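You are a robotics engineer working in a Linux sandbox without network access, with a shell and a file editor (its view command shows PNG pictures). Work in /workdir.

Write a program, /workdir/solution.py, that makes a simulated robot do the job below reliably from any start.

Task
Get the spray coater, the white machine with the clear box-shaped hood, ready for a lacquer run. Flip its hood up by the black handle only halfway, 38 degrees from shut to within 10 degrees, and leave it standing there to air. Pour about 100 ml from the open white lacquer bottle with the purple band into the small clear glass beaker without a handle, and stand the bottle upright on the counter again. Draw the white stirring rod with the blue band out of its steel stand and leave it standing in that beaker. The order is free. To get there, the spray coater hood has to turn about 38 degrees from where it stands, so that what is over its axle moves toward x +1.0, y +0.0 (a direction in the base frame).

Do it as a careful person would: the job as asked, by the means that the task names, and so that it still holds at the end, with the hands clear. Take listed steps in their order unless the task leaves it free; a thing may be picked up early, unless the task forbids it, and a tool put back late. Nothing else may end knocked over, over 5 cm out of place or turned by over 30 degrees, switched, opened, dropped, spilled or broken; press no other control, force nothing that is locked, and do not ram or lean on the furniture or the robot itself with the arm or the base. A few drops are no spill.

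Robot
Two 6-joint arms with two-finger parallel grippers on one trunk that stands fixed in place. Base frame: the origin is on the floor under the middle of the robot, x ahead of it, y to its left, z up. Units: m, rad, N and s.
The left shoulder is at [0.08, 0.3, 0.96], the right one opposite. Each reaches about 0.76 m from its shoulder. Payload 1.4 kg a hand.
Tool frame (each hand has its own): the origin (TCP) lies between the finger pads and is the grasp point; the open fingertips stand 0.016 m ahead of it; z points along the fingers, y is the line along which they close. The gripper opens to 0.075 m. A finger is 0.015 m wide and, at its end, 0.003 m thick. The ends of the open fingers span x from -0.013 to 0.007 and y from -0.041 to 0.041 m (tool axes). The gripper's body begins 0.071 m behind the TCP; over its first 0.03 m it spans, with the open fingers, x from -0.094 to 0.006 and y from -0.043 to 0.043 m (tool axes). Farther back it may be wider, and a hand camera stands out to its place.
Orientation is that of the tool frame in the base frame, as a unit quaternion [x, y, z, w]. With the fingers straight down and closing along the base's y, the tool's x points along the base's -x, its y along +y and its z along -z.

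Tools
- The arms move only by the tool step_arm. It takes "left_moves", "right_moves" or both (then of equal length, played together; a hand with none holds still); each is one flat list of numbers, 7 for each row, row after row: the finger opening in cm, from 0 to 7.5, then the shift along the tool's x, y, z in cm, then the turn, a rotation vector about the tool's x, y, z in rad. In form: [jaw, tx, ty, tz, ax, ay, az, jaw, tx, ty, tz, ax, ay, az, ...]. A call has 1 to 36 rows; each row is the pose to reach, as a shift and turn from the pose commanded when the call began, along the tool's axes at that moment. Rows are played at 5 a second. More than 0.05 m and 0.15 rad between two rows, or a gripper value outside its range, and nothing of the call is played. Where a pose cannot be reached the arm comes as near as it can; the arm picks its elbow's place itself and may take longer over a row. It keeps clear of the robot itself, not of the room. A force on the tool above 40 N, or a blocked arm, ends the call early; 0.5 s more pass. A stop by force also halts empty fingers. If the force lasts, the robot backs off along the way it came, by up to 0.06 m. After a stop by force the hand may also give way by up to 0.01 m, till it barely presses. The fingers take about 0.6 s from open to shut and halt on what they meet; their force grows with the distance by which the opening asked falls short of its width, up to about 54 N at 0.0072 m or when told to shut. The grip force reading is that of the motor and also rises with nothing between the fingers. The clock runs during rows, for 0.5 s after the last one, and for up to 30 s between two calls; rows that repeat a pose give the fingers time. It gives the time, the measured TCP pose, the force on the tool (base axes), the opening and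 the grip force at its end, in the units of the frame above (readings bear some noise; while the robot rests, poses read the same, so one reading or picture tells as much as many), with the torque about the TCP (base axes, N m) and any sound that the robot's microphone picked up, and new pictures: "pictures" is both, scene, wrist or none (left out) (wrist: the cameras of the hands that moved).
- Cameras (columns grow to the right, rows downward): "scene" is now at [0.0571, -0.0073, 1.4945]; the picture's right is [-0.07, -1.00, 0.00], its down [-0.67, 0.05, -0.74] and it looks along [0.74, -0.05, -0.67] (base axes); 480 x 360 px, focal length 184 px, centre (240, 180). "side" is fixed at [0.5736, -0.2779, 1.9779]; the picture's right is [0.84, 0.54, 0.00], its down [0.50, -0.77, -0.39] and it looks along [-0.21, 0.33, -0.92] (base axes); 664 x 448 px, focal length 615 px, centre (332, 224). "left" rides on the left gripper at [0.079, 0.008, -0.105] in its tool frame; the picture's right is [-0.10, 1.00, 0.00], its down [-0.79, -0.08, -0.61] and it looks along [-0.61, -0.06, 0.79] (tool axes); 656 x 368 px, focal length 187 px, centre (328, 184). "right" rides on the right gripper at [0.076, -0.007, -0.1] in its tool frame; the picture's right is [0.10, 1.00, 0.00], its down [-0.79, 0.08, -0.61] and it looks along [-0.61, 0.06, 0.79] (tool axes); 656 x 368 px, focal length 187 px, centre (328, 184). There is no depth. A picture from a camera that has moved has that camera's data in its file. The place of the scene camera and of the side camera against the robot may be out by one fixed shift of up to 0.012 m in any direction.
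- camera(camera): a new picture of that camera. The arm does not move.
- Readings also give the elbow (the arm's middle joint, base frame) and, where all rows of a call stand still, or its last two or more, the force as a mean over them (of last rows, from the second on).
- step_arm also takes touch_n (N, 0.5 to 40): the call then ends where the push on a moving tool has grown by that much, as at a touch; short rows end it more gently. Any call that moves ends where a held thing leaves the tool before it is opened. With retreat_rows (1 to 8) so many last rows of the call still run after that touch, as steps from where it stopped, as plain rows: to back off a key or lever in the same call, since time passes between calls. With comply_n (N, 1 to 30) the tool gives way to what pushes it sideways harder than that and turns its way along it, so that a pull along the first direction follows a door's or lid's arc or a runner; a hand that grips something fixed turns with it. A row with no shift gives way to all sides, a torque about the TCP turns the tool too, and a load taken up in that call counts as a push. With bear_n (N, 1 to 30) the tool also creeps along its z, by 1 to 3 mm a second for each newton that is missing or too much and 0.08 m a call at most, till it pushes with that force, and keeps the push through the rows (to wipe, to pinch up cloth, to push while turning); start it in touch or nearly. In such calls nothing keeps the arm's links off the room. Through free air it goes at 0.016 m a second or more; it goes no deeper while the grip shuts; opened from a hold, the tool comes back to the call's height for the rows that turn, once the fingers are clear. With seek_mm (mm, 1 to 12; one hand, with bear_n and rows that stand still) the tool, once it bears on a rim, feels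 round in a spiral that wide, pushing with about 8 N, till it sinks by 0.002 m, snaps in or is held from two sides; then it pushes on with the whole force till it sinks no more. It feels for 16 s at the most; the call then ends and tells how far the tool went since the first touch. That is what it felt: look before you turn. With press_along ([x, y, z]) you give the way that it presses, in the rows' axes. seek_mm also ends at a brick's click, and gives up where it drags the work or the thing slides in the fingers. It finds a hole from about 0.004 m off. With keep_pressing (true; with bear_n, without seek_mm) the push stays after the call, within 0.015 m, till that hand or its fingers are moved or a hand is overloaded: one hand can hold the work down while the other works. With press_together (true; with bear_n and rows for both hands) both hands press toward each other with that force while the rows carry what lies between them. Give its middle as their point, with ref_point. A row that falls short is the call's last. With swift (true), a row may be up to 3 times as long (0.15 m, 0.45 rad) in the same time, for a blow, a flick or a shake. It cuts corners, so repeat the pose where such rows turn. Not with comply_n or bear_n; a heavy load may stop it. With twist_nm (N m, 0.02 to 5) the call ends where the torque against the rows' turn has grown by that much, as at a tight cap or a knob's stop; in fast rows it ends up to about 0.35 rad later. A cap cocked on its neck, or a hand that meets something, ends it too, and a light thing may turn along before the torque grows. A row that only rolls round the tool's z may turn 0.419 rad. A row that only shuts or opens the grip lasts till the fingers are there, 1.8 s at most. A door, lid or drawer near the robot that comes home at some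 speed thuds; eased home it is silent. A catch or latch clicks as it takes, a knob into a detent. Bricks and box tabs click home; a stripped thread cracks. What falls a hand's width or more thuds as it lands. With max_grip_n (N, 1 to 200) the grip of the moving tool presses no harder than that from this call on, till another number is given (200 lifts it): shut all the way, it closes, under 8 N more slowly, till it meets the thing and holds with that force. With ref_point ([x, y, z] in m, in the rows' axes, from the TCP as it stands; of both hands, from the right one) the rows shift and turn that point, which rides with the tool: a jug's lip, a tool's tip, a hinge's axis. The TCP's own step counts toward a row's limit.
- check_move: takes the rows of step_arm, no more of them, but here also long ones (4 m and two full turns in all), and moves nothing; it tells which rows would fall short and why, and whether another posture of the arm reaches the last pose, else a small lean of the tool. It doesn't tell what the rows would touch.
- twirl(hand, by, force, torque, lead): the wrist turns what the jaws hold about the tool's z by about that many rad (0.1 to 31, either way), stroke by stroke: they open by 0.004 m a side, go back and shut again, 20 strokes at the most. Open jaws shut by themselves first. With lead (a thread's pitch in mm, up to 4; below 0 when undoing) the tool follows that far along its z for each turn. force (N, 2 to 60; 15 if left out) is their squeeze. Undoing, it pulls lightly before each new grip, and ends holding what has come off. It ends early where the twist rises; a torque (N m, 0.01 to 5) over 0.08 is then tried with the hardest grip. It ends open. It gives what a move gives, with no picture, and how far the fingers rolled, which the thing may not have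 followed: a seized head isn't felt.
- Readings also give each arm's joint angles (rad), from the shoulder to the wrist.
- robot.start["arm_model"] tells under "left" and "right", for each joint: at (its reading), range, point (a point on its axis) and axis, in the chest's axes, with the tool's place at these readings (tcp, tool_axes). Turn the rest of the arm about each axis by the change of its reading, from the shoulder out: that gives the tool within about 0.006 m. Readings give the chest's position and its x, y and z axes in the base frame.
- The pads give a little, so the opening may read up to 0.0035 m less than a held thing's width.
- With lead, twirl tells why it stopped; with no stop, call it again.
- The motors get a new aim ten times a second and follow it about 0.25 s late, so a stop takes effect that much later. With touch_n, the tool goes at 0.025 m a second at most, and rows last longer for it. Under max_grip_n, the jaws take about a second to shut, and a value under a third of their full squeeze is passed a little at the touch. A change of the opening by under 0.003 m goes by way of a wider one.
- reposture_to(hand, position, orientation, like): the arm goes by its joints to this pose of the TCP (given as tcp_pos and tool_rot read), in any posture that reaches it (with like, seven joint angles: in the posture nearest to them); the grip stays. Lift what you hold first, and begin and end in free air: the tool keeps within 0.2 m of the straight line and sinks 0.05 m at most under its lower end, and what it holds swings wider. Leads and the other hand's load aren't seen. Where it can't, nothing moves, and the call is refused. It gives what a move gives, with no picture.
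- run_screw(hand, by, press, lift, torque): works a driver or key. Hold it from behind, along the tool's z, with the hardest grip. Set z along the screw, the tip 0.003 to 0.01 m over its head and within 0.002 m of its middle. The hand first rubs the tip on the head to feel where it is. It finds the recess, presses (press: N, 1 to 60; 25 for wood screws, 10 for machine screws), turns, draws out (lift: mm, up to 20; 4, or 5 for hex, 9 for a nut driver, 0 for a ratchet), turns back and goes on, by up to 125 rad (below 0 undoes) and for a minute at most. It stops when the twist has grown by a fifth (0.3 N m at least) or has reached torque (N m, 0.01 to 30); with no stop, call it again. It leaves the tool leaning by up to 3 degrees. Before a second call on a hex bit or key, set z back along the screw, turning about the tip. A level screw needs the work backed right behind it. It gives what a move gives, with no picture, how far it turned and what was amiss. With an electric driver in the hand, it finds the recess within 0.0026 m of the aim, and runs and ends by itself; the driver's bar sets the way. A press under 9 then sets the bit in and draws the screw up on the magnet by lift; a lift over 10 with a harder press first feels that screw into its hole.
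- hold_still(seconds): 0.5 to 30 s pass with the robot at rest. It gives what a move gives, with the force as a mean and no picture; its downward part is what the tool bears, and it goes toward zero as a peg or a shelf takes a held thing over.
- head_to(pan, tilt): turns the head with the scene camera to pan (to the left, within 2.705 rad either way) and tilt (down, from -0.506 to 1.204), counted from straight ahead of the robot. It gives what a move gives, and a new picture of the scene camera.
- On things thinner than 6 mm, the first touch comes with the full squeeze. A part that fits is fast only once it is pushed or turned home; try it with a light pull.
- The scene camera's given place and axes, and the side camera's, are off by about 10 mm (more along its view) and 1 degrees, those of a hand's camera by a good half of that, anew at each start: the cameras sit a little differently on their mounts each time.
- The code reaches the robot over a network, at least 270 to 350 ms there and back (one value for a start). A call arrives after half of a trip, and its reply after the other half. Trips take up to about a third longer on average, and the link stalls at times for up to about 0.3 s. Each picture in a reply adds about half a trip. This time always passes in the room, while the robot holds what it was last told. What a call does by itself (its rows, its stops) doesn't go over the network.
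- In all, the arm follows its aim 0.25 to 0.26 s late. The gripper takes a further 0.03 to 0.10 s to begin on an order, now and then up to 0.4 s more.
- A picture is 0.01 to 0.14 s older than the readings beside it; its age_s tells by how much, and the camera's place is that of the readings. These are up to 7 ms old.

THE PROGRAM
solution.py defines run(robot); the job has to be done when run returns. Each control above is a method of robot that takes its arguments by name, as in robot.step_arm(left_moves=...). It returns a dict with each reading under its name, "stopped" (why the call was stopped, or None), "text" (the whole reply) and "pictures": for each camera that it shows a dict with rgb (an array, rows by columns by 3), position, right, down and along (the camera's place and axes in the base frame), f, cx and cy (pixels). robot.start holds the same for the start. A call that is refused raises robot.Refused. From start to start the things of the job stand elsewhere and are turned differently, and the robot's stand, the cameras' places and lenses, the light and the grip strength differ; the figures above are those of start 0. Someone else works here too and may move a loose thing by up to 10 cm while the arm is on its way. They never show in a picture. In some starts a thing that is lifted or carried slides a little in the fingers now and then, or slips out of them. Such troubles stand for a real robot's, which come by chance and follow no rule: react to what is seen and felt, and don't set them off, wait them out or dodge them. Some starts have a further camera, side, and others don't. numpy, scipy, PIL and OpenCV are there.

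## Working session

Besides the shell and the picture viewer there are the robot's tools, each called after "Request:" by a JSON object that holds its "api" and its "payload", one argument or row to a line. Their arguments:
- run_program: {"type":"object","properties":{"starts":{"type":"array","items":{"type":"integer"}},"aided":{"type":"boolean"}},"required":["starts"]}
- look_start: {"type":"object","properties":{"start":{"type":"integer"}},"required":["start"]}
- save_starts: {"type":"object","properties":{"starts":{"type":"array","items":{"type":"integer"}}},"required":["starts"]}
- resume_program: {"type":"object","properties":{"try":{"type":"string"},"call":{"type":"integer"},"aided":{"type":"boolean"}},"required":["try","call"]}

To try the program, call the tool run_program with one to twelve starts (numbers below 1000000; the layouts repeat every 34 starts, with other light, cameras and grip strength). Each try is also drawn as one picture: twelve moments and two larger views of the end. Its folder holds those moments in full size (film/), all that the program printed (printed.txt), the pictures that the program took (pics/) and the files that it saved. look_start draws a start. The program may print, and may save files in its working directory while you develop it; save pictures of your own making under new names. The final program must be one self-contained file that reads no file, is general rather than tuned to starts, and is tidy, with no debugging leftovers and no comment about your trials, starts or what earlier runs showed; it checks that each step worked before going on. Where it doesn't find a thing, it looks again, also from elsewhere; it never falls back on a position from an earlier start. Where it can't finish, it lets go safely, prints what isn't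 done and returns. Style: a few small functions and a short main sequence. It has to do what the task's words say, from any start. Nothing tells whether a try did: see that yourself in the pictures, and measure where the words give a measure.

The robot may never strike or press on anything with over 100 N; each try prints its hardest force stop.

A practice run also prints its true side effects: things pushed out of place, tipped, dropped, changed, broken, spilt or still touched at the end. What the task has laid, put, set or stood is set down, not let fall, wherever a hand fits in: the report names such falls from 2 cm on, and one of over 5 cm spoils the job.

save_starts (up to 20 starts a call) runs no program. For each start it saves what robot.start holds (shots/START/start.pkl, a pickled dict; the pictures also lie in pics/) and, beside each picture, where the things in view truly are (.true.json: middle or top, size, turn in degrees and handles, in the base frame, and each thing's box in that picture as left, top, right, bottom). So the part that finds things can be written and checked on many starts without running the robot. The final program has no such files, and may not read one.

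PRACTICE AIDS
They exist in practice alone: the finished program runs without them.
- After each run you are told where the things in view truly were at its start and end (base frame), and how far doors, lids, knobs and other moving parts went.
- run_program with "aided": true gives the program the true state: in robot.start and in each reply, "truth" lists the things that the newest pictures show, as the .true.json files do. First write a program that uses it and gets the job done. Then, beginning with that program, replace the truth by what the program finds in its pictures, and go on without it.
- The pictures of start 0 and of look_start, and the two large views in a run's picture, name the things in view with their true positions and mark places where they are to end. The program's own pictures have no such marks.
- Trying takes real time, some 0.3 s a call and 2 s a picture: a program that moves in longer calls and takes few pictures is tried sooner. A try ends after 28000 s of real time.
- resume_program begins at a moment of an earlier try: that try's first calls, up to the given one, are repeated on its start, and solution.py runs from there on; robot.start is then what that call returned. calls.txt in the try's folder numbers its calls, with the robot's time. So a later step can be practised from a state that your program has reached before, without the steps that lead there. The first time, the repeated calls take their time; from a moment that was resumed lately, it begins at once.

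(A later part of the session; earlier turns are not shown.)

View /tmp/a.png

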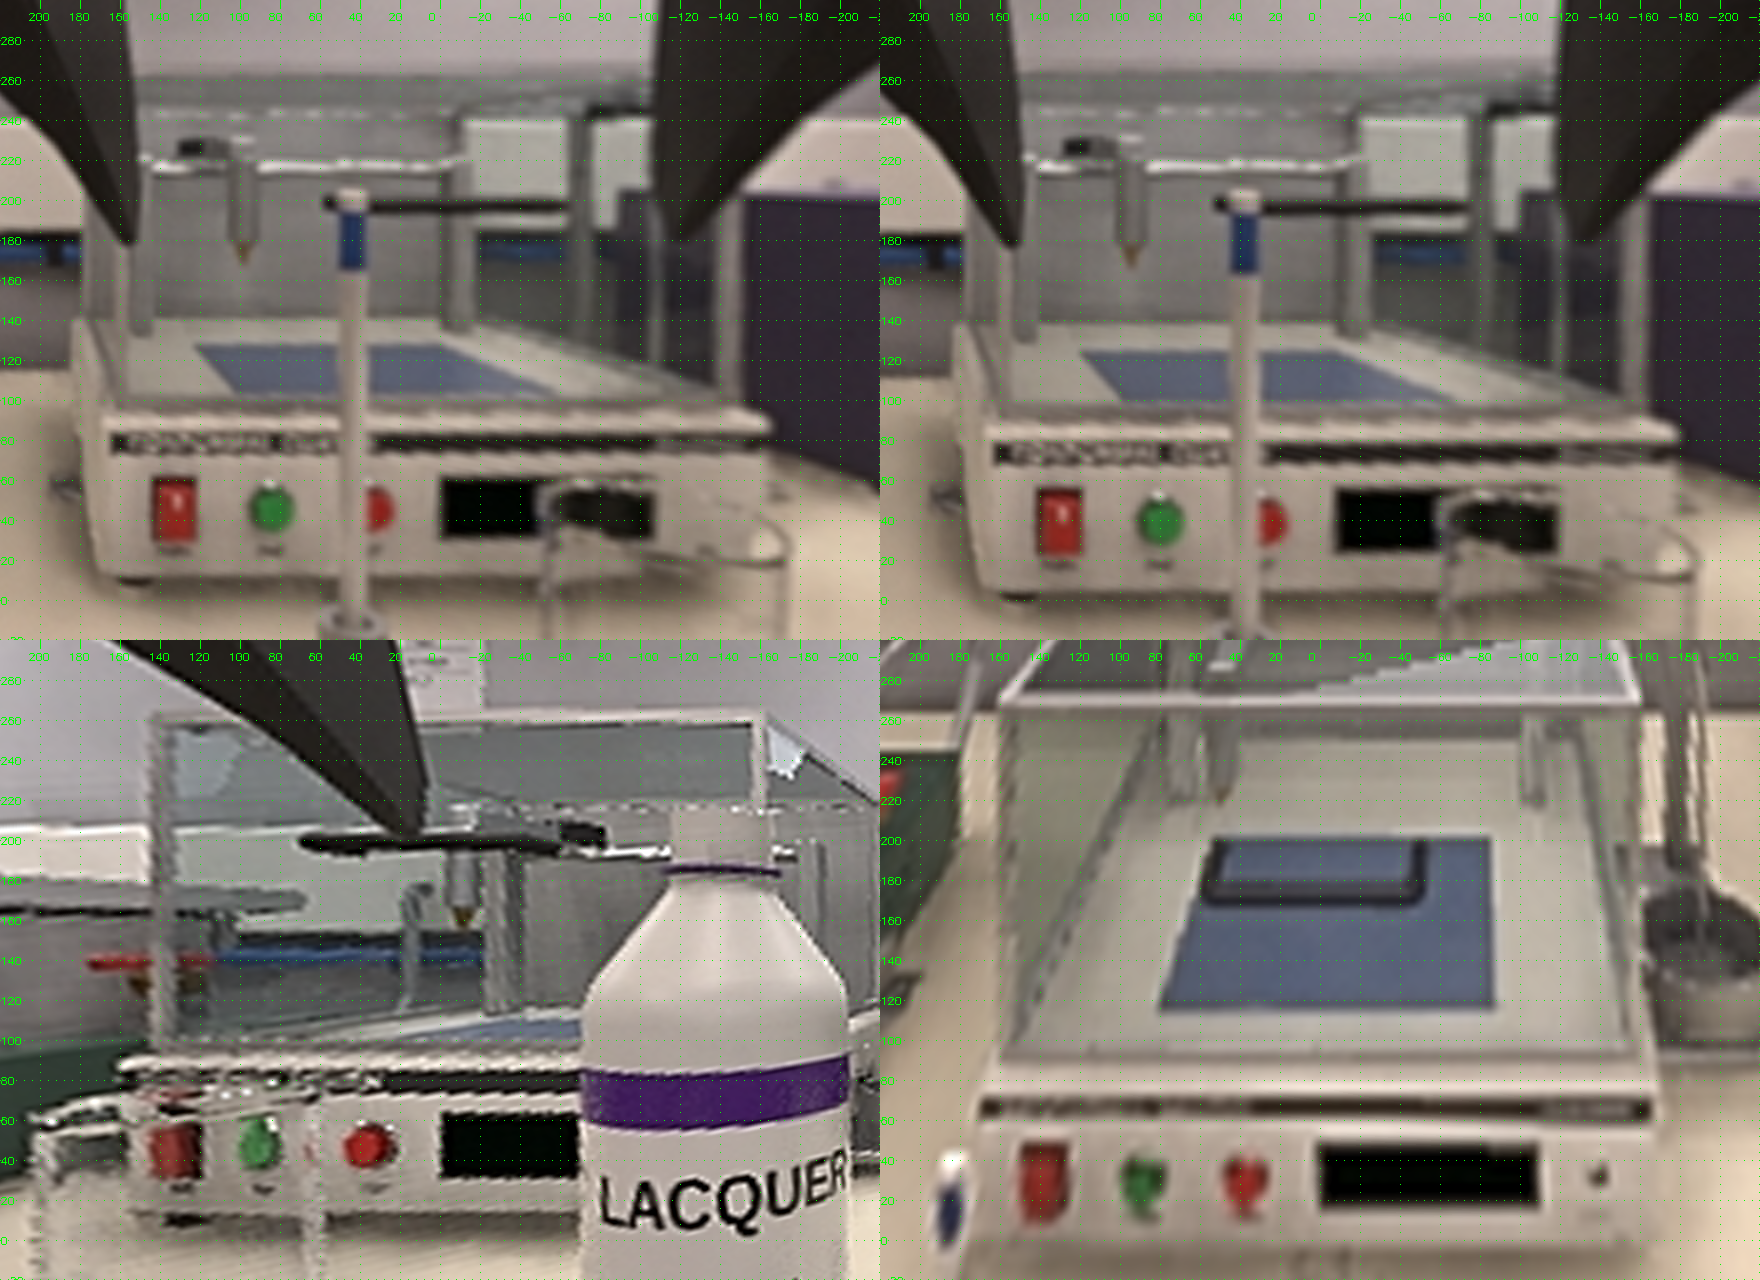

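View /tmp/b.png

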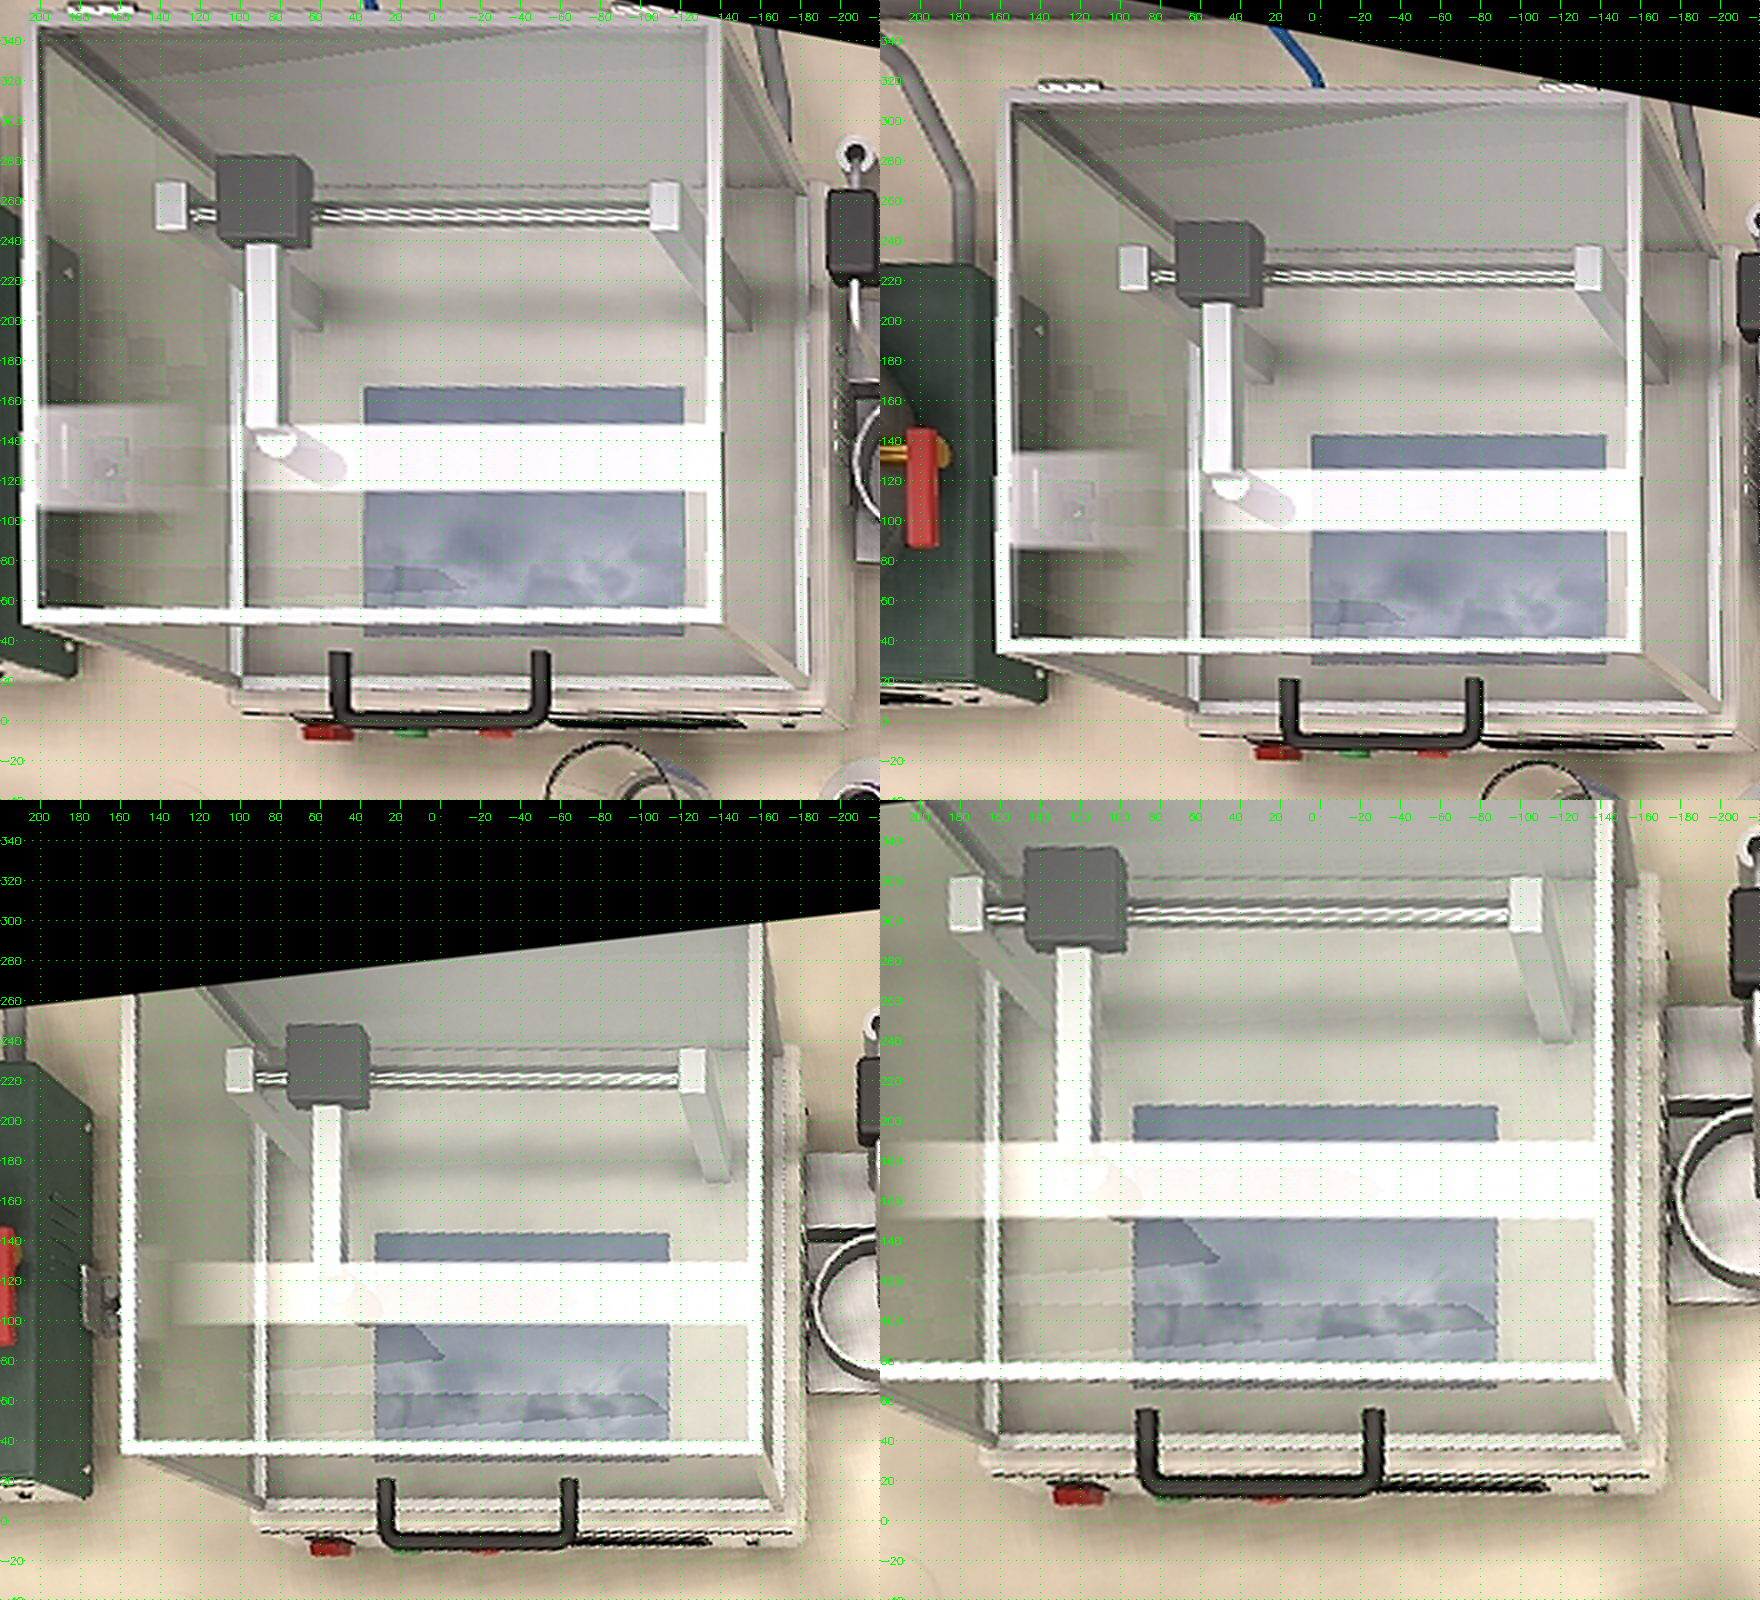

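```bash
cd /workdir; ls; ls dev runs; cat dev/kin.py dev/vis.py dev/per.py dev/base.py dev/mk.sh
```

```text
dev
pics
runs
shots
solution.py
start0
dev:
base.py
e1.py
e2.py
e3.py
kin.py
mk.sh
mont.py
per.py
summ.py
t1.py
t10.py
t11.py
t2.py
t3.py
t4.py
t5.py
t6.py
t7.py
t8.py
t9.py
vis.py

runs:
003_start0
004_start0
005_start0
import numpy as np
from scipy.spatial.transform import Rotation as Rot
X,Y,Z=np.eye(3)
def rot(v): return Rot.from_rotvec(v).as_matrix()
def rotvec(R): return Rot.from_matrix(R).as_rotvec()
def tool(az,pitch,roll=0):
    """fingers toward azimuth az, pitched down by pitch (deg); roll 0: camera under"""
    R0=np.array([[0,0,1.],[0,1,0],[-1,0,0]])
    return rot(Z*np.radians(az))@rot(Y*np.radians(pitch))@R0@rot(Z*np.radians(roll))
class Chain:
    def __init__(s,m,chest):
        k=[0,1,3,4,5,6]
        s.at=np.array(m['at'])[k]; s.rng=np.array(m['range'])[k]
        s.pt=np.array(m['point'])[k]+chest; s.ax=np.array(m['axis'])[k]; s.ax/=np.linalg.norm(s.ax,axis=1)[:,None]
        s.p=np.array(m['tcp'])+chest; s.R=Rot.from_matrix(np.array(m['tool_axes']).T).as_matrix()
    def fk(s,q):
        R=np.eye(3); t=np.zeros(3); P=[];A=[]
        for pt,ax,d in zip(s.pt,s.ax,q-s.at):
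            P.append(R@pt+t); A.append(R@ax)
            r=rot(ax*d); t=t+R@(pt-r@pt); R=R@r
        return R@s.p+t,R@s.R,np.array(P),np.array(A)
    def ik(s,p,R,q=None,n=40):
        q=s.at.copy() if q is None else q.copy()
        for i in range(n):
            p0,R0,P,A=s.fk(q)
            e=np.r_[p-p0,0.2*rotvec(R@R0.T)]
            if np.linalg.norm(e)<1e-4: break
            J=np.c_[np.cross(A,p0-P),0.2*A].T
            dq=np.linalg.solve(J.T@J+1e-4*np.eye(6),J.T@e)
            dq*=min(1,0.5/np.abs(dq).max())
            q=np.clip(q+dq,s.rng[:,0],s.rng[:,1])
        return q,np.linalg.norm(e)
import cv2, numpy as np
from kin import * #DEV
class View:
    def __init__(s,pic):
        s.rgb=pic['rgb']; s.f=pic['f']; s.c=np.array([pic['cx'],pic['cy']])-0.5
        s.p=np.array(pic['position'],float); s.R=Rot.from_matrix(np.c_[pic['right'],pic['down'],pic['along']]).as_matrix()
        s.R0=s.R.copy(); s.p0=s.p.copy()
    def px(s,P):
        d=(np.asarray(P,float)-s.p)@s.R
        return s.c+s.f*d[...,:2]/np.maximum(d[...,2:],1e-3)
    def ray(s,uv):
        uv=np.asarray(uv,float); d=np.concatenate([(uv-s.c)/s.f,np.ones(uv.shape[:-1]+(1,))],-1)@s.R.T
        return d/np.linalg.norm(d,axis=-1,keepdims=True)
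def segments(v):
    g=cv2.cvtColor(v.rgb,cv2.COLOR_RGB2GRAY)
    g=cv2.createCLAHE(2.0,(4,4)).apply(g)
    seg=cv2.createLineSegmentDetector().detect(g)[0].reshape(-1,2,2).astype(float)
    ln=np.linalg.norm(seg[:,0]-seg[:,1],axis=1)
    return seg[ln>15],ln[ln>15]
def level(v,span=8,dbg=False):
    seg,ln=segments(v)
    a,b=v.ray(seg[:,0]),v.ray(seg[:,1]); n=np.cross(a,b); n/=np.linalg.norm(n,axis=1,keepdims=True)
    g=np.radians(np.arange(-span,span+.1,1.0)); G=np.stack(np.meshgrid(g,g,g),-1).reshape(-1,3)
    e=np.abs(n@rot(G).transpose(0,2,1)).min(-1)
    w=G[(np.exp(-(e/0.015)**2)@ln).argmax()]; Q=rot(w)
    for s in (0.02,0.015,0.01,0.01,0.008,0.008):
        m=n@Q.T; k=np.abs(m).argmin(1); e=m[np.arange(len(m)),k]
        J=np.cross(m,np.eye(3)[k]); W=ln*np.exp(-(e/s)**2)
        H=J.T@(J*W[:,None]); Q=rot(-np.linalg.solve(H+np.eye(3),J.T@(W*e)))@Q
    v.R=Q@v.R
    return rotvec(Q),np.linalg.eigvalsh(H)[0],W.sum()/ln.sum(),seg,k,W/ln
def unit(a): return a/np.maximum(np.linalg.norm(a,axis=-1,keepdims=True),1e-9)
def sample(img,uv):
    m=uv.reshape(-1,uv.shape[-2],2).astype(np.float32)
    return np.concatenate([cv2.remap(img,m[i:i+30000],None,cv2.INTER_LINEAR,borderMode=cv2.BORDER_REPLICATE) for i in range(0,len(m),30000)]).reshape(uv.shape[:-1])
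def step(v,img,P,gap=1.2):
    uv=v.px(P); n=gap*unit(np.gradient(uv,axis=-2))[...,::-1]*(1,-1)
    return sample(img,uv+n)-sample(img,uv-n)
def ridge(v,img,P,gap=1.5):
    uv=v.px(P); n=gap*unit(np.gradient(uv,axis=-2))[...,::-1]*(1,-1)
    return np.minimum(sample(img,uv+n),sample(img,uv-n))-sample(img,uv)
def line(*pts,n=8):
    return np.concatenate([np.linspace(a,b,n+2,axis=-2)[...,1:-1,:] for a,b in zip(pts,pts[1:])],-2)
def grid(spans,steps):
    ax=[np.arange(-round(s/d),round(s/d)+1)*d for s,d in zip(spans,steps)]
    return np.stack(np.meshgrid(*ax,indexing='ij'),-1).reshape(-1,len(ax))
def search(score,guess,spans,steps,keep=3):
    steps=np.array(steps,float); c=np.array(guess)+grid(spans,steps)
    s=np.concatenate([score(c[i:i+4000]) for i in range(0,len(c),4000)])
    out=[]
    near=grid(2*steps*(np.array(spans)>0),steps)
    for k in range(keep):
        x=c[s.argmax()]; s[(np.abs(c-x)<=3.01*steps).all(1)]=-9
        for f in (0.5,0.5,0.25,0.25,0.12,0.12,0.06):
            cc=x+f*near; ss=score(cc); x=cc[ss.argmax()]
        out.append((ss.max(),x))
    return max(out,key=lambda o:o[0])
def gray(v):
    g=v.rgb.astype(np.float32).mean(-1); return g/np.percentile(g,90)
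FINGER=np.array([(-0.0424,0.0375,-0.0327),(-0.0088,0.0375,0.0163),(0.0032,0.0375,0.0162),(0.004,0.040,0.0164),(0.0069,0.0431,-0.0144),(0.008,0.0507,-0.0357)])
def calib_mount(r,side):
    v=View(r['pictures'][side]); p=np.array(r[side+'_tcp_pos']); R=Rot.from_quat(r[side+'_tool_rot']).as_matrix()
    v.p=R.T@(v.p-p); v.R=R.T@v.R; g=gray(v)
    def score(o):
        return sum(sg*np.tanh(step(v,g,line(a*(1,sg,1),b*(1,sg,1),n=k)-o[:,None])/0.5).sum(-1) for sg in(1,-1) for a,b,k in zip(FINGER,FINGER[1:],(14,3,2,9,8)))/72
    s,o=search(score,np.zeros(3),[.02]*3,[.002]*3,2)
    return v.p+o,v.R,s
def purple(v):
    I=v.rgb.astype(np.float32); I=I/np.percentile(I.reshape(-1,3),85,axis=0).astype(np.float32)
    return (0.4*I[...,0]+0.6*I[...,2]-I[...,1]).astype(np.float32)
def facing(v,c,a):
    d=v.p-c; d=d-(d*a).sum(-1,keepdims=True)*a; dist=np.linalg.norm(d,axis=-1,keepdims=True); u=d/dist
    return u,np.cross(a,u),dist
def arc(v,c,a,h,r,t):
    """points on the ring at height h; t=-1..1 runs between the two silhouette edges"""
    u,w,dist=facing(v,c,a); ph=(np.arccos(np.minimum(r/dist,1))*np.asarray(t))[...,None]
    return (c+np.asarray(a)*0)[:,None]+np.asarray(h)[...,None]*np.broadcast_to(a,c.shape)[:,None]+np.asarray(r)[...,None]*(np.cos(ph)*u[:,None]+np.sin(ph)*w[:,None])
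RB=0.0353
def bottle_strokes(v,c,a=Z):
    t=np.linspace(-.85,.85,16); n=np.ones(6)
    P=[arc(v,c,a,0.101,RB,t),arc(v,c,a,0.116,RB,-t)]+[arc(v,c,a,np.linspace(.104,.113,4)[::sg],RB,sg*np.ones(4)) for sg in(1,-1)]
    G=[arc(v,c,a,np.linspace(.01,.13,12),RB,sg*np.ones(12)) for sg in(1,-1)]+[arc(v,c,a,np.linspace(.142,.164,4),np.linspace(.0322,.0162,4),sg*np.ones(4)) for sg in(1,-1)]
    return P,G,arc(v,c,a,0.171,0.0155,np.linspace(-1,1,8))
def bottle_score(v,c,a=Z):
    if not hasattr(v,'g'): v.g=gray(v)
    if not hasattr(v,'pu'): v.pu=purple(v)
    P,G,N=bottle_strokes(v,c,a)
    s1=np.concatenate([np.tanh(step(v,v.pu,p,1.5)/0.15) for p in P],-1).mean(-1)
    s2=np.concatenate([np.tanh(-step(v,v.g,p)/0.5) for p in P[:2]],-1).mean(-1)
    s3=np.concatenate([np.tanh(np.abs(step(v,v.g,p))/0.25) for p in G],-1).mean(-1)
    s4=np.tanh(ridge(v,v.g,N)/0.3).mean(-1)
    return (s1+s2+s3+0.4*s4)/3.4
def hand_view(r,side,mount):
    v=View(r['pictures'][side]); p=np.array(r[side+'_tcp_pos']); R=Rot.from_quat(r[side+'_tool_rot']).as_matrix()
    v.R=R@mount[1]; v.Q=rot(level(v)[0]); v.p=p+v.Q@R@mount[0]; v.tcp=p; v.tR=v.Q@R
    return v
import pickle
np.set_printoptions(precision=4,suppress=True,linewidth=170)
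LOG=[]
def log(tag,r):
    LOG.append((tag,r))
    return r
def dump():
    pickle.dump(LOG,open('log.pkl','wb'))
class Arm:
    def __init__(s,robot,side):
        s.robot=robot; s.side=side; s.read(robot.start); s.cp,s.cR=s.p.copy(),s.R.copy(); s.jaw=min(7.5,s.opening*100)
        if 'arm_model' in robot.start: s.chain=Chain(robot.start['arm_model'][side],np.array(robot.start['chest position']))
    def read(s,r):
        s.r=r; s.p=np.array(r[s.side+'_tcp_pos']); s.R=Rot.from_quat(r[s.side+'_tool_rot']).as_matrix()
        s.f=np.array(r[s.side+'_force']); s.opening=r[s.side+'_opening']
    def rows(s,way,step=0.03,turn=0.1):
        out=[]; p,R=s.cp,s.cR
        for p1,R1 in way:
            p1=np.array(p1,float)
            w=rotvec(R.T@R1); n=int(max(1,np.ceil(np.linalg.norm(p1-p)/step),np.ceil(np.linalg.norm(w)/turn)))
            out+=[(p+(p1-p)*k/n,R@rot(w*k/n)) for k in range(1,n+1)]
            p,R=p1,R1
        return out
    def play(s,poses,tag='',jaw=None,**kw):
        if jaw is not None: s.jaw=jaw
        for i in range(0,len(poses),36):
            ch=poses[i:i+36]; flat=[]
            for p,R in ch: flat+=[s.jaw,*(100*s.cR.T@(p-s.cp)),*rotvec(s.cR.T@R)]
            k=dict(kw)
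            if i+36<len(poses): k.pop('pictures',None)
            r=log(tag,s.robot.step_arm(**{s.side+'_moves':[float(v) for v in flat]},**k))
            s.read(r); s.cp,s.cR=ch[-1]
            print(f"{tag:12s} {s.side[0]} t={r['t']:.1f} p={s.p} err={1000*(s.p-s.cp)} rerr={np.degrees(rotvec(s.R@s.cR.T)).round(1)} f={s.f} op={s.opening} gf={r[s.side+'_finger_force']} {r['stopped'] or ''}")
            if r['stopped']: print(r['text']); break
        return r
    def go(s,p,R=None,tag='',step=0.03,turn=0.1,hold=0,**kw):
        poses=s.rows([(p,s.cR if R is None else R)],step,turn)
        return s.play(poses+poses[-1:]*hold,tag,**kw)
def things(r): return {t['name']:t for t in r.get('truth',[])}
def hdir(az): return np.array([np.cos(np.radians(az)),np.sin(np.radians(az)),0])
def sgo(a,p,R,tag,**kw):
    """go, with the present droop taken out"""
    return a.go(p+a.cp-a.p,a.cR@a.R.T@R,tag,**kw)
#!/bin/bash
cd /workdir/dev; cat kin.py vis.py per.py base.py "$@" | grep -v '#DEV' > ../solution.py
```

```bash
cd /workdir; cat dev/e3.py dev/mont.py dev/summ.py; cat dev/t6.py dev/t11.py; cat shots/0/pics/000_scene.true.json | head -120
```

```text
def run(robot):
    log('start',robot.start)
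    T=things(robot.start)
    bot=np.r_[T['lacquer bottle']['centre'][:2],.9]; bk=np.r_[T['lab beaker']['centre'][:2],.9]
    L,R=Arm(robot,'left'),Arm(robot,'right')
    M={h:calib_mount(robot.start,h) for h in('left','right')}
    for a,sg in((L,1),(R,-1)):
        a.play(a.rows([((0.26,a.p[1],1.0),tool(0,85)),((0.25,sg*0.40,1.08),tool(0,45))]),'park',pictures='wrist')
    robot.head_to(pan=0,tilt=0.8)
    L.go((0.33,0.12,1.28),tool(-70,38),'shape',pictures='wrist')
    for ro in(0,90):
        R.go((0.45,-0.08,1.25),tool(20,0,ro),f'shape{ro}',pictures='both'); log(f'shape{ro}',robot.camera(camera='left')); log(f'shape{ro}',robot.camera(camera='side'))
    R.go((0.3,-0.25,1.15),tool(10,30),'back')
    L.go((0.33,0.2,1.15),tool(-40,40),'watch')
    L.go((0.345,0.165,1.03),tool(-40,40),'watch',pictures='wrist')
    az=10; u=hdir(az); G=tool(az,15); Q=np.eye(3); c=bot.copy(); H=0.085
    R.go(c+0.12*Z-0.13*u,tool(az,30),'bot far',pictures='wrist')
    for back,dz in((0.09,0.01),(0.055,0),(0.04,0)):
        v=hand_view(R.r,'right',M['right']); s,c=search(lambda c:bottle_score(v,c),c,[.024,.024,.018],[.003]*3)
        print('bottle',s,c,'in tool',1000*v.tR.T@(c+H*Z-v.tcp),'Q',np.degrees(rotvec(v.Q)))
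        if back==0.055: delta=bot-c
        tgt=c+(H+dz)*Z-back*u
        (sgo if back<.06 else Arm.go)(R,tgt,v.Q.T@G,'appr',step=0.01,pictures='wrist')
    sgo(R,c+H*Z+0.002*u,v.Q.T@G,'in',step=0.01,pictures='wrist')
    R.go(R.cp,tag='close',jaw=0,hold=2,pictures='wrist')
    p0,R0,cp0,cR0=R.p,R.R,R.cp,R.cR
    d=hdir(90); lip=R.R.T@v.Q.T@(c+0.188*Z+0.0135*d-R.p); Q=v.Q
    R.go(R.cp+0.07*Z,tag='lift',step=0.015,pictures='wrist')
    sgo(R,p0+0.05*Z,R0,'lift2',pictures='wrist')
    def pose(th):
        Rt=rot(np.cross(Z,d)*np.radians(th))@tool(0,15); K=[0,30,45,60,70,80]
        return bk-delta+np.interp(th,K,[-.1,-.06,-.035,-.015,-.012,-.012])*d+(0.095+np.interp(th,K,[.14,.12,.09,.06,.048,.045]))*Z-Rt@lip,Q.T@Rt
    for th in(0,30,45,60): sgo(R,*pose(th),f't{th}',step=0.015,pictures='both')
    for th in range(66,90,2):
        sgo(R,*pose(th),f't{th}',step=0.01,turn=0.04,hold=8,pictures='wrist')
        log(f't{th}',robot.camera(camera='left'))
        if th in(70,80,88): log(f't{th}',robot.camera(camera='side'));log(f't{th}',robot.camera(camera='scene'))
        print(things(R.r).get('lacquer bottle'))
    for th in(60,45,30,0): sgo(R,*pose(th),f'b{th}',step=0.015)
    sgo(R,p0+0.05*Z,R0,'over'); sgo(R,p0+0.01*Z,R0,'over')
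    R.go(cp0,cR0,'down',step=0.005,turn=.02,pictures='wrist')
    R.go(R.cp,tag='open',jaw=7.5,hold=2,pictures='wrist')
    R.go(R.cp-0.08*u,tag='out',step=0.01,pictures='both')
    log('end',robot.camera(camera='left'))
    print(things(R.r)['lab beaker'],things(R.r)['lacquer bottle'])
    dump()
import pickle,sys,cv2,numpy as np
def load(s): return pickle.load(open(f'/workdir/shots/{s}/start.pkl','rb'))
def mont(ims,cols):
    h=max(i.shape[0] for i in ims); w=max(i.shape[1] for i in ims)
    rows=(len(ims)+cols-1)//cols
    M=np.zeros((rows*h,cols*w,3),np.uint8)
    for k,i in enumerate(ims):
        r,c=divmod(k,cols); M[r*h:r*h+i.shape[0],c*w:c*w+i.shape[1]]=i
    return M
def save(n,im): cv2.imwrite(n,im[...,::-1])
def rd(p): return cv2.imread(p)[...,::-1]
def runmont(run,names,cols=3,out='/tmp/a.png',flip=True,scale=1):
    ims=[]
    for n in names:
        im=rd(f'/workdir/runs/{run}/pics/{n}.png')
        if flip and ('left' in n or 'right' in n): im=im[::-1,::-1]
        im=np.ascontiguousarray(cv2.resize(im,None,fx=scale,fy=scale,interpolation=cv2.INTER_CUBIC))
        cv2.putText(im,n,(4,14),0,0.5,(255,255,0),1); ims.append(im)
    save(out,mont(ims,cols))
def proj(c,P):
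    d=np.asarray(P,float)-c['position']; z=d@c['along']
    return np.stack([c['cx']+c['f']*(d@c['right'])/z,c['cy']+c['f']*(d@c['down'])/z],-1)
def circle(c,r,n=48):
    a=np.linspace(0,2*np.pi,n+1); return np.array(c)+r*np.c_[np.cos(a),np.sin(a),0*a]
def poly(im,uv,s,col=(0,255,0),off=0.0):
    cv2.polylines(im,[np.round(((uv+off)*s-0.5)*16).astype(np.int32)],False,col,1,cv2.LINE_AA,4)
def up(im,s): return np.ascontiguousarray(cv2.resize(im,None,fx=s,fy=s,interpolation=cv2.INTER_CUBIC))
def loadlog(run): return pickle.load(open(f'/workdir/runs/{run}/log.pkl','rb'))
import json,glob,pickle,sys,os
import numpy as np
def truth(s):
    T={}
    for f in glob.glob(f'/workdir/shots/{s}/pics/*.true.json'):
        for t in json.load(open(f))['things']: T[t['name']]=t
    return T
if __name__=='__main__':
  for s in sorted(int(x) for x in os.listdir('shots')):
    d=pickle.load(open(f'shots/{s}/start.pkl','rb'))
    T=truth(s)
    h=T['spray coater hood']
    b=np.array(T['lacquer bottle']['centre'][:2]); k=np.array(T['lab beaker']['centre'][:2]); r=np.array(T['stirring rod']['centre'][:2])
    print(s,'H',h['handles'][0],'ax',h['axis'][0],'bot',b,'bk',k,'rod',r,'d %.2f %.2f'%(np.linalg.norm(b-k),np.linalg.norm(k-r)),'L',np.round(d['left_tcp_pos'],2),'R',np.round(d['right_tcp_pos'],2),T['lacquer bottle']['size'][1:],T['lab beaker']['size'][1:], d['pictures']['scene']['rgb'].shape[:2], round(d['pictures']['scene']['f']))
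from mont import *; from vis import *
V=pickle.load(open('/tmp/V.pkl','rb'))
def ortho(v,c,half,z0,z1,res=0.00025,front=0):
    """resample the picture on the vertical plane through c that faces the camera (front>0: on the cylinder)"""
    u=np.r_[(v.p-c)[:2],0]; u/=np.linalg.norm(u); w=np.cross(Z,u)
    a,z=np.meshgrid(np.arange(-half,half,res),np.arange(z1,z0,-res))
    dep=np.sqrt(np.maximum(front**2-a**2,0))
    P=np.array([c[0],c[1],0])+a[...,None]*w+z[...,None]*Z+dep[...,None]*u
    uv=v.px(P).astype(np.float32)
    im=np.ascontiguousarray(cv2.remap(v.rgb,uv[...,0],uv[...,1],cv2.INTER_CUBIC))
    for zz in np.arange(0.9,z1,0.01):
        y=int(round((z1-zz)/res)); cv2.line(im,(0,y),(25,y),(0,255,0),1); cv2.line(im,(im.shape[1]-25,y),(im.shape[1],y),(0,255,0),1); cv2.putText(im,'%d'%round((zz-.9)*1000),(26,y+4),0,.4,(0,255,0),1)
    for aa in np.arange(-0.04,0.041,0.01):
        x=int(round((aa+half)/res)); cv2.line(im,(x,0),(x,15),(0,255,0),1);cv2.line(im,(x,im.shape[0]-15),(x,im.shape[0]),(0,255,0),1)
    return im
if __name__=='__main__':
    b=np.array((0.433,-0.146,0)); r=np.array((0.445,0.174,0)); k=np.array((0.476,0.057,0))
    save('/tmp/a.png',mont([ortho(V['bot mid','right'],b,.05,.88,1.12),ortho(V['bot near','right'],b,.05,.88,1.12,front=.036),ortho(V['bot up','right'],b,.05,.88,1.12),ortho(V['rod far','left'],r,.05,.88,1.12),ortho(V['bot near','right'],k,.05,.88,1.12)],5))
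from mont import *; from vis import *; from summ import truth
exec(open('per.py').read())
np.set_printoptions(precision=1,suppress=True,linewidth=150)
L=loadlog('005_start0')
for t,r in L:
    ex=[l for l in r['text'].split('\n') if not l.startswith(('left_','right_','chest','head','t:'))and 'allow' not in l]
    if ex: print(t,ex,[k for k in r if not k.startswith(('left_','right_','chest','head'))])
def plane(v,o,a,b,ra,rb,res=0.0005):
    A,B=np.meshgrid(np.arange(ra[0],ra[1],res*np.sign(ra[1]-ra[0])),np.arange(rb[0],rb[1],res*np.sign(rb[1]-rb[0])))
    uv=v.px(o+A[...,None]*a+B[...,None]*b).astype(np.float32)
    im=np.ascontiguousarray(cv2.remap(v.rgb,uv[...,0],uv[...,1],cv2.INTER_CUBIC))
    for t in np.arange(-1,1,0.02):
        i=int(round(abs(t-ra[0])/res))
        if min(ra)<=t<=max(ra): cv2.line(im,(i,0),(i,8),(0,255,0),1); cv2.putText(im,'%d'%round(t*1000),(i-12,20),0,.35,(0,255,0),1); im[::8,min(i,im.shape[1]-1)]=(0,255,0)
        i=int(round(abs(t-rb[0])/res))
        if min(rb)<=t<=max(rb): cv2.putText(im,'%d'%round(t*1000),(0,i+4),0,.35,(0,255,0),1); im[min(i,im.shape[0]-1),::8]=(0,255,0)
    return im
if __name__=='__main__':
    V=pickle.load(open('/tmp/V.pkl','rb')); H=np.array([0.586,0.07,0.9])
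    ims=[plane(V[k],H+dx*X,Y,Z,(.22,-.22),(.3,-.02)) for k,dx in((('rod far','left'),.019),(('rod far','left'),.035),(('bot up','right'),.019),(('head','scene'),.035))]
    save('/tmp/a.png',mont(ims,2))
    ims=[]
    for s,dz in((4,.198),(4,.268),(2,.268),(2,.075)):
        T=truth(s); v=View(load(s)['pictures']['side']); level(v); H=np.r_[T['spray coater hood']['handles'][0][:2],.9]
        b=np.r_[T['lacquer bottle']['centre'][:2],.9]; sc,c=search(lambda c:bottle_score(v,c),b,[.02,.02,.03],[.002]*3); print(sc,(b-c)*1000); v.p+=b-c
        ims.append(plane(v,H+dz*Z,Y,X,(.22,-.22),(.36,-.04)))
    save('/tmp/b.png',mont(ims,2))
{"time_s": 0.0, "things": [{"name": "spray coater hood", "centre": [0.727, 0.07, 1.112], "handles": [[0.586, 0.07, 1.098]], "moves": "turns", "axis": [0.0, 1.0, 0.0], "pivot": [0.903, 0.07, 1.168], "now": -0.0, "shut_open": [0.0, 75.0], "box": [157, 104, 254, 178]}, {"name": "lacquer bottle", "centre": [0.433, -0.146, 0.994], "size": [0.072, 0.072, 0.188], "yaw": -60.0, "tilt": 0, "foot_top_z": [0.9, 1.088], "box": [261, 188, 287, 235]}, {"name": "lab beaker", "centre": [0.476, 0.059, 0.947], "size": [0.075, 0.071, 0.095], "yaw": -90.0, "tilt": 0, "foot_top_z": [0.9, 0.995], "box": [201, 196, 224, 228]}, {"name": "wash counter", "top": [0.5, -0.1, 0.9], "size": [2.2, 0.17], "yaw": -90.0}, {"name": "stirring rod", "centre": [0.445, 0.174, 1.008], "size": [0.008, 0.008, 0.2], "yaw": -180.0, "tilt": 0, "foot_top_z": [0.908, 1.108], "box": [166, 188, 179, 218]}, {"name": "stirring rod stand", "centre": [0.445, 0.174, 0.937], "size": [0.056, 0.056, 0.075], "yaw": -180.0, "tilt": 0, "foot_top_z": [0.9, 0.975], "box": [174, 214, 190, 236]}, {"name": "lid", "centre": [0.52, -0.26, 0.908], "size": [0.034, 0.034, 0.016], "yaw": -180.0, "tilt": 0, "foot_top_z":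 [0.9, 0.916], "box": [291, 201, 300, 210]}, {"name": "potting mould", "centre": [0.5, 0.482, 0.925], "size": [0.056, 0.056, 0.05], "yaw": -90.0, "tilt": 0, "foot_top_z": [0.9, 0.95]}, {"name": "spray coater power switch", "centre": [0.603, 0.202, 0.946], "handles": [[0.599, 0.202, 0.935]], "moves": "turns", "axis": [0.0, 1.0, 0.0], "pivot": [0.605, 0.202, 0.946], "now": -7.0, "shut_open": [-7.0, 7.0]}, {"name": "spray coater start button", "centre": [0.604, 0.154, 0.946], "handles": [[0.6, 0.154, 0.946]], "moves": "slides", "axis": [1.0, 0.0, 0.0], "now": -0.0, "shut_open": [0.0, 0.003]}, {"name": "spray coater stop button", "centre": [0.604, 0.104, 0.946], "handles": [[0.6, 0.104, 0.946]], "moves": "slides", "axis": [1.0, 0.0, 0.0], "now": -0.0, "shut_open": [0.0, 0.003]}, {"name": "measuring jug", "centre": [0.5, 0.642, 0.972], "size": [0.173, 0.12, 0.145], "yaw": -90.0, "tilt": 0, "foot_top_z": [0.9, 1.045], "handles": [[0.5, 0.562, 0.98]], "box": [0, 184, 71, 229]}, {"name": "wash cupboard second door", "centre": [0.41, 0.365, 0.493], "handles": [[0.367, 0.56, 0.74]], "moves": "turns", "axis": [0.0, 0.0, 1.0], "pivot": [0.401, 0.122, 0.0], "now": 0.0, "shut_open": [0.0, 95.0], "box": [61, 247, 216, 309]}, {"name": "vacuum chamber pump switch", "centre": [0.633, 0.552, 0.943], "handles": [[0.629, 0.552, 0.933]], "moves": "turns", "axis": [0.0, 1.0, 0.0], "pivot": [0.635, 0.552, 0.944], "now": -7.0, "shut_open": [-7.0, 7.0], "box": [90, 186, 99, 191]}, {"name": "wash cupboard third door", "centre": [0.41, -0.125, 0.493], "handles": [[0.367, -0.32, 0.74]], "moves": "turns", "axis": [0.0, 0.0, -1.0], "pivot": [0.401, 0.118, 0.0], "now": 0.0, "shut_open": [0.0, 95.0], "box": [200, 240, 320, 303]}, {"name": "vacuum chamber power switch", "centre": [0.633, 0.596, 0.943], "handles":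 [[0.629, 0.596, 0.933]], "moves": "turns", "axis": [0.0, 1.0, 0.0], "pivot": [0.635, 0.596, 0.944], "now": -7.0, "shut_open": [-7.0, 7.0], "box": [79, 186, 88, 192]}]}
```

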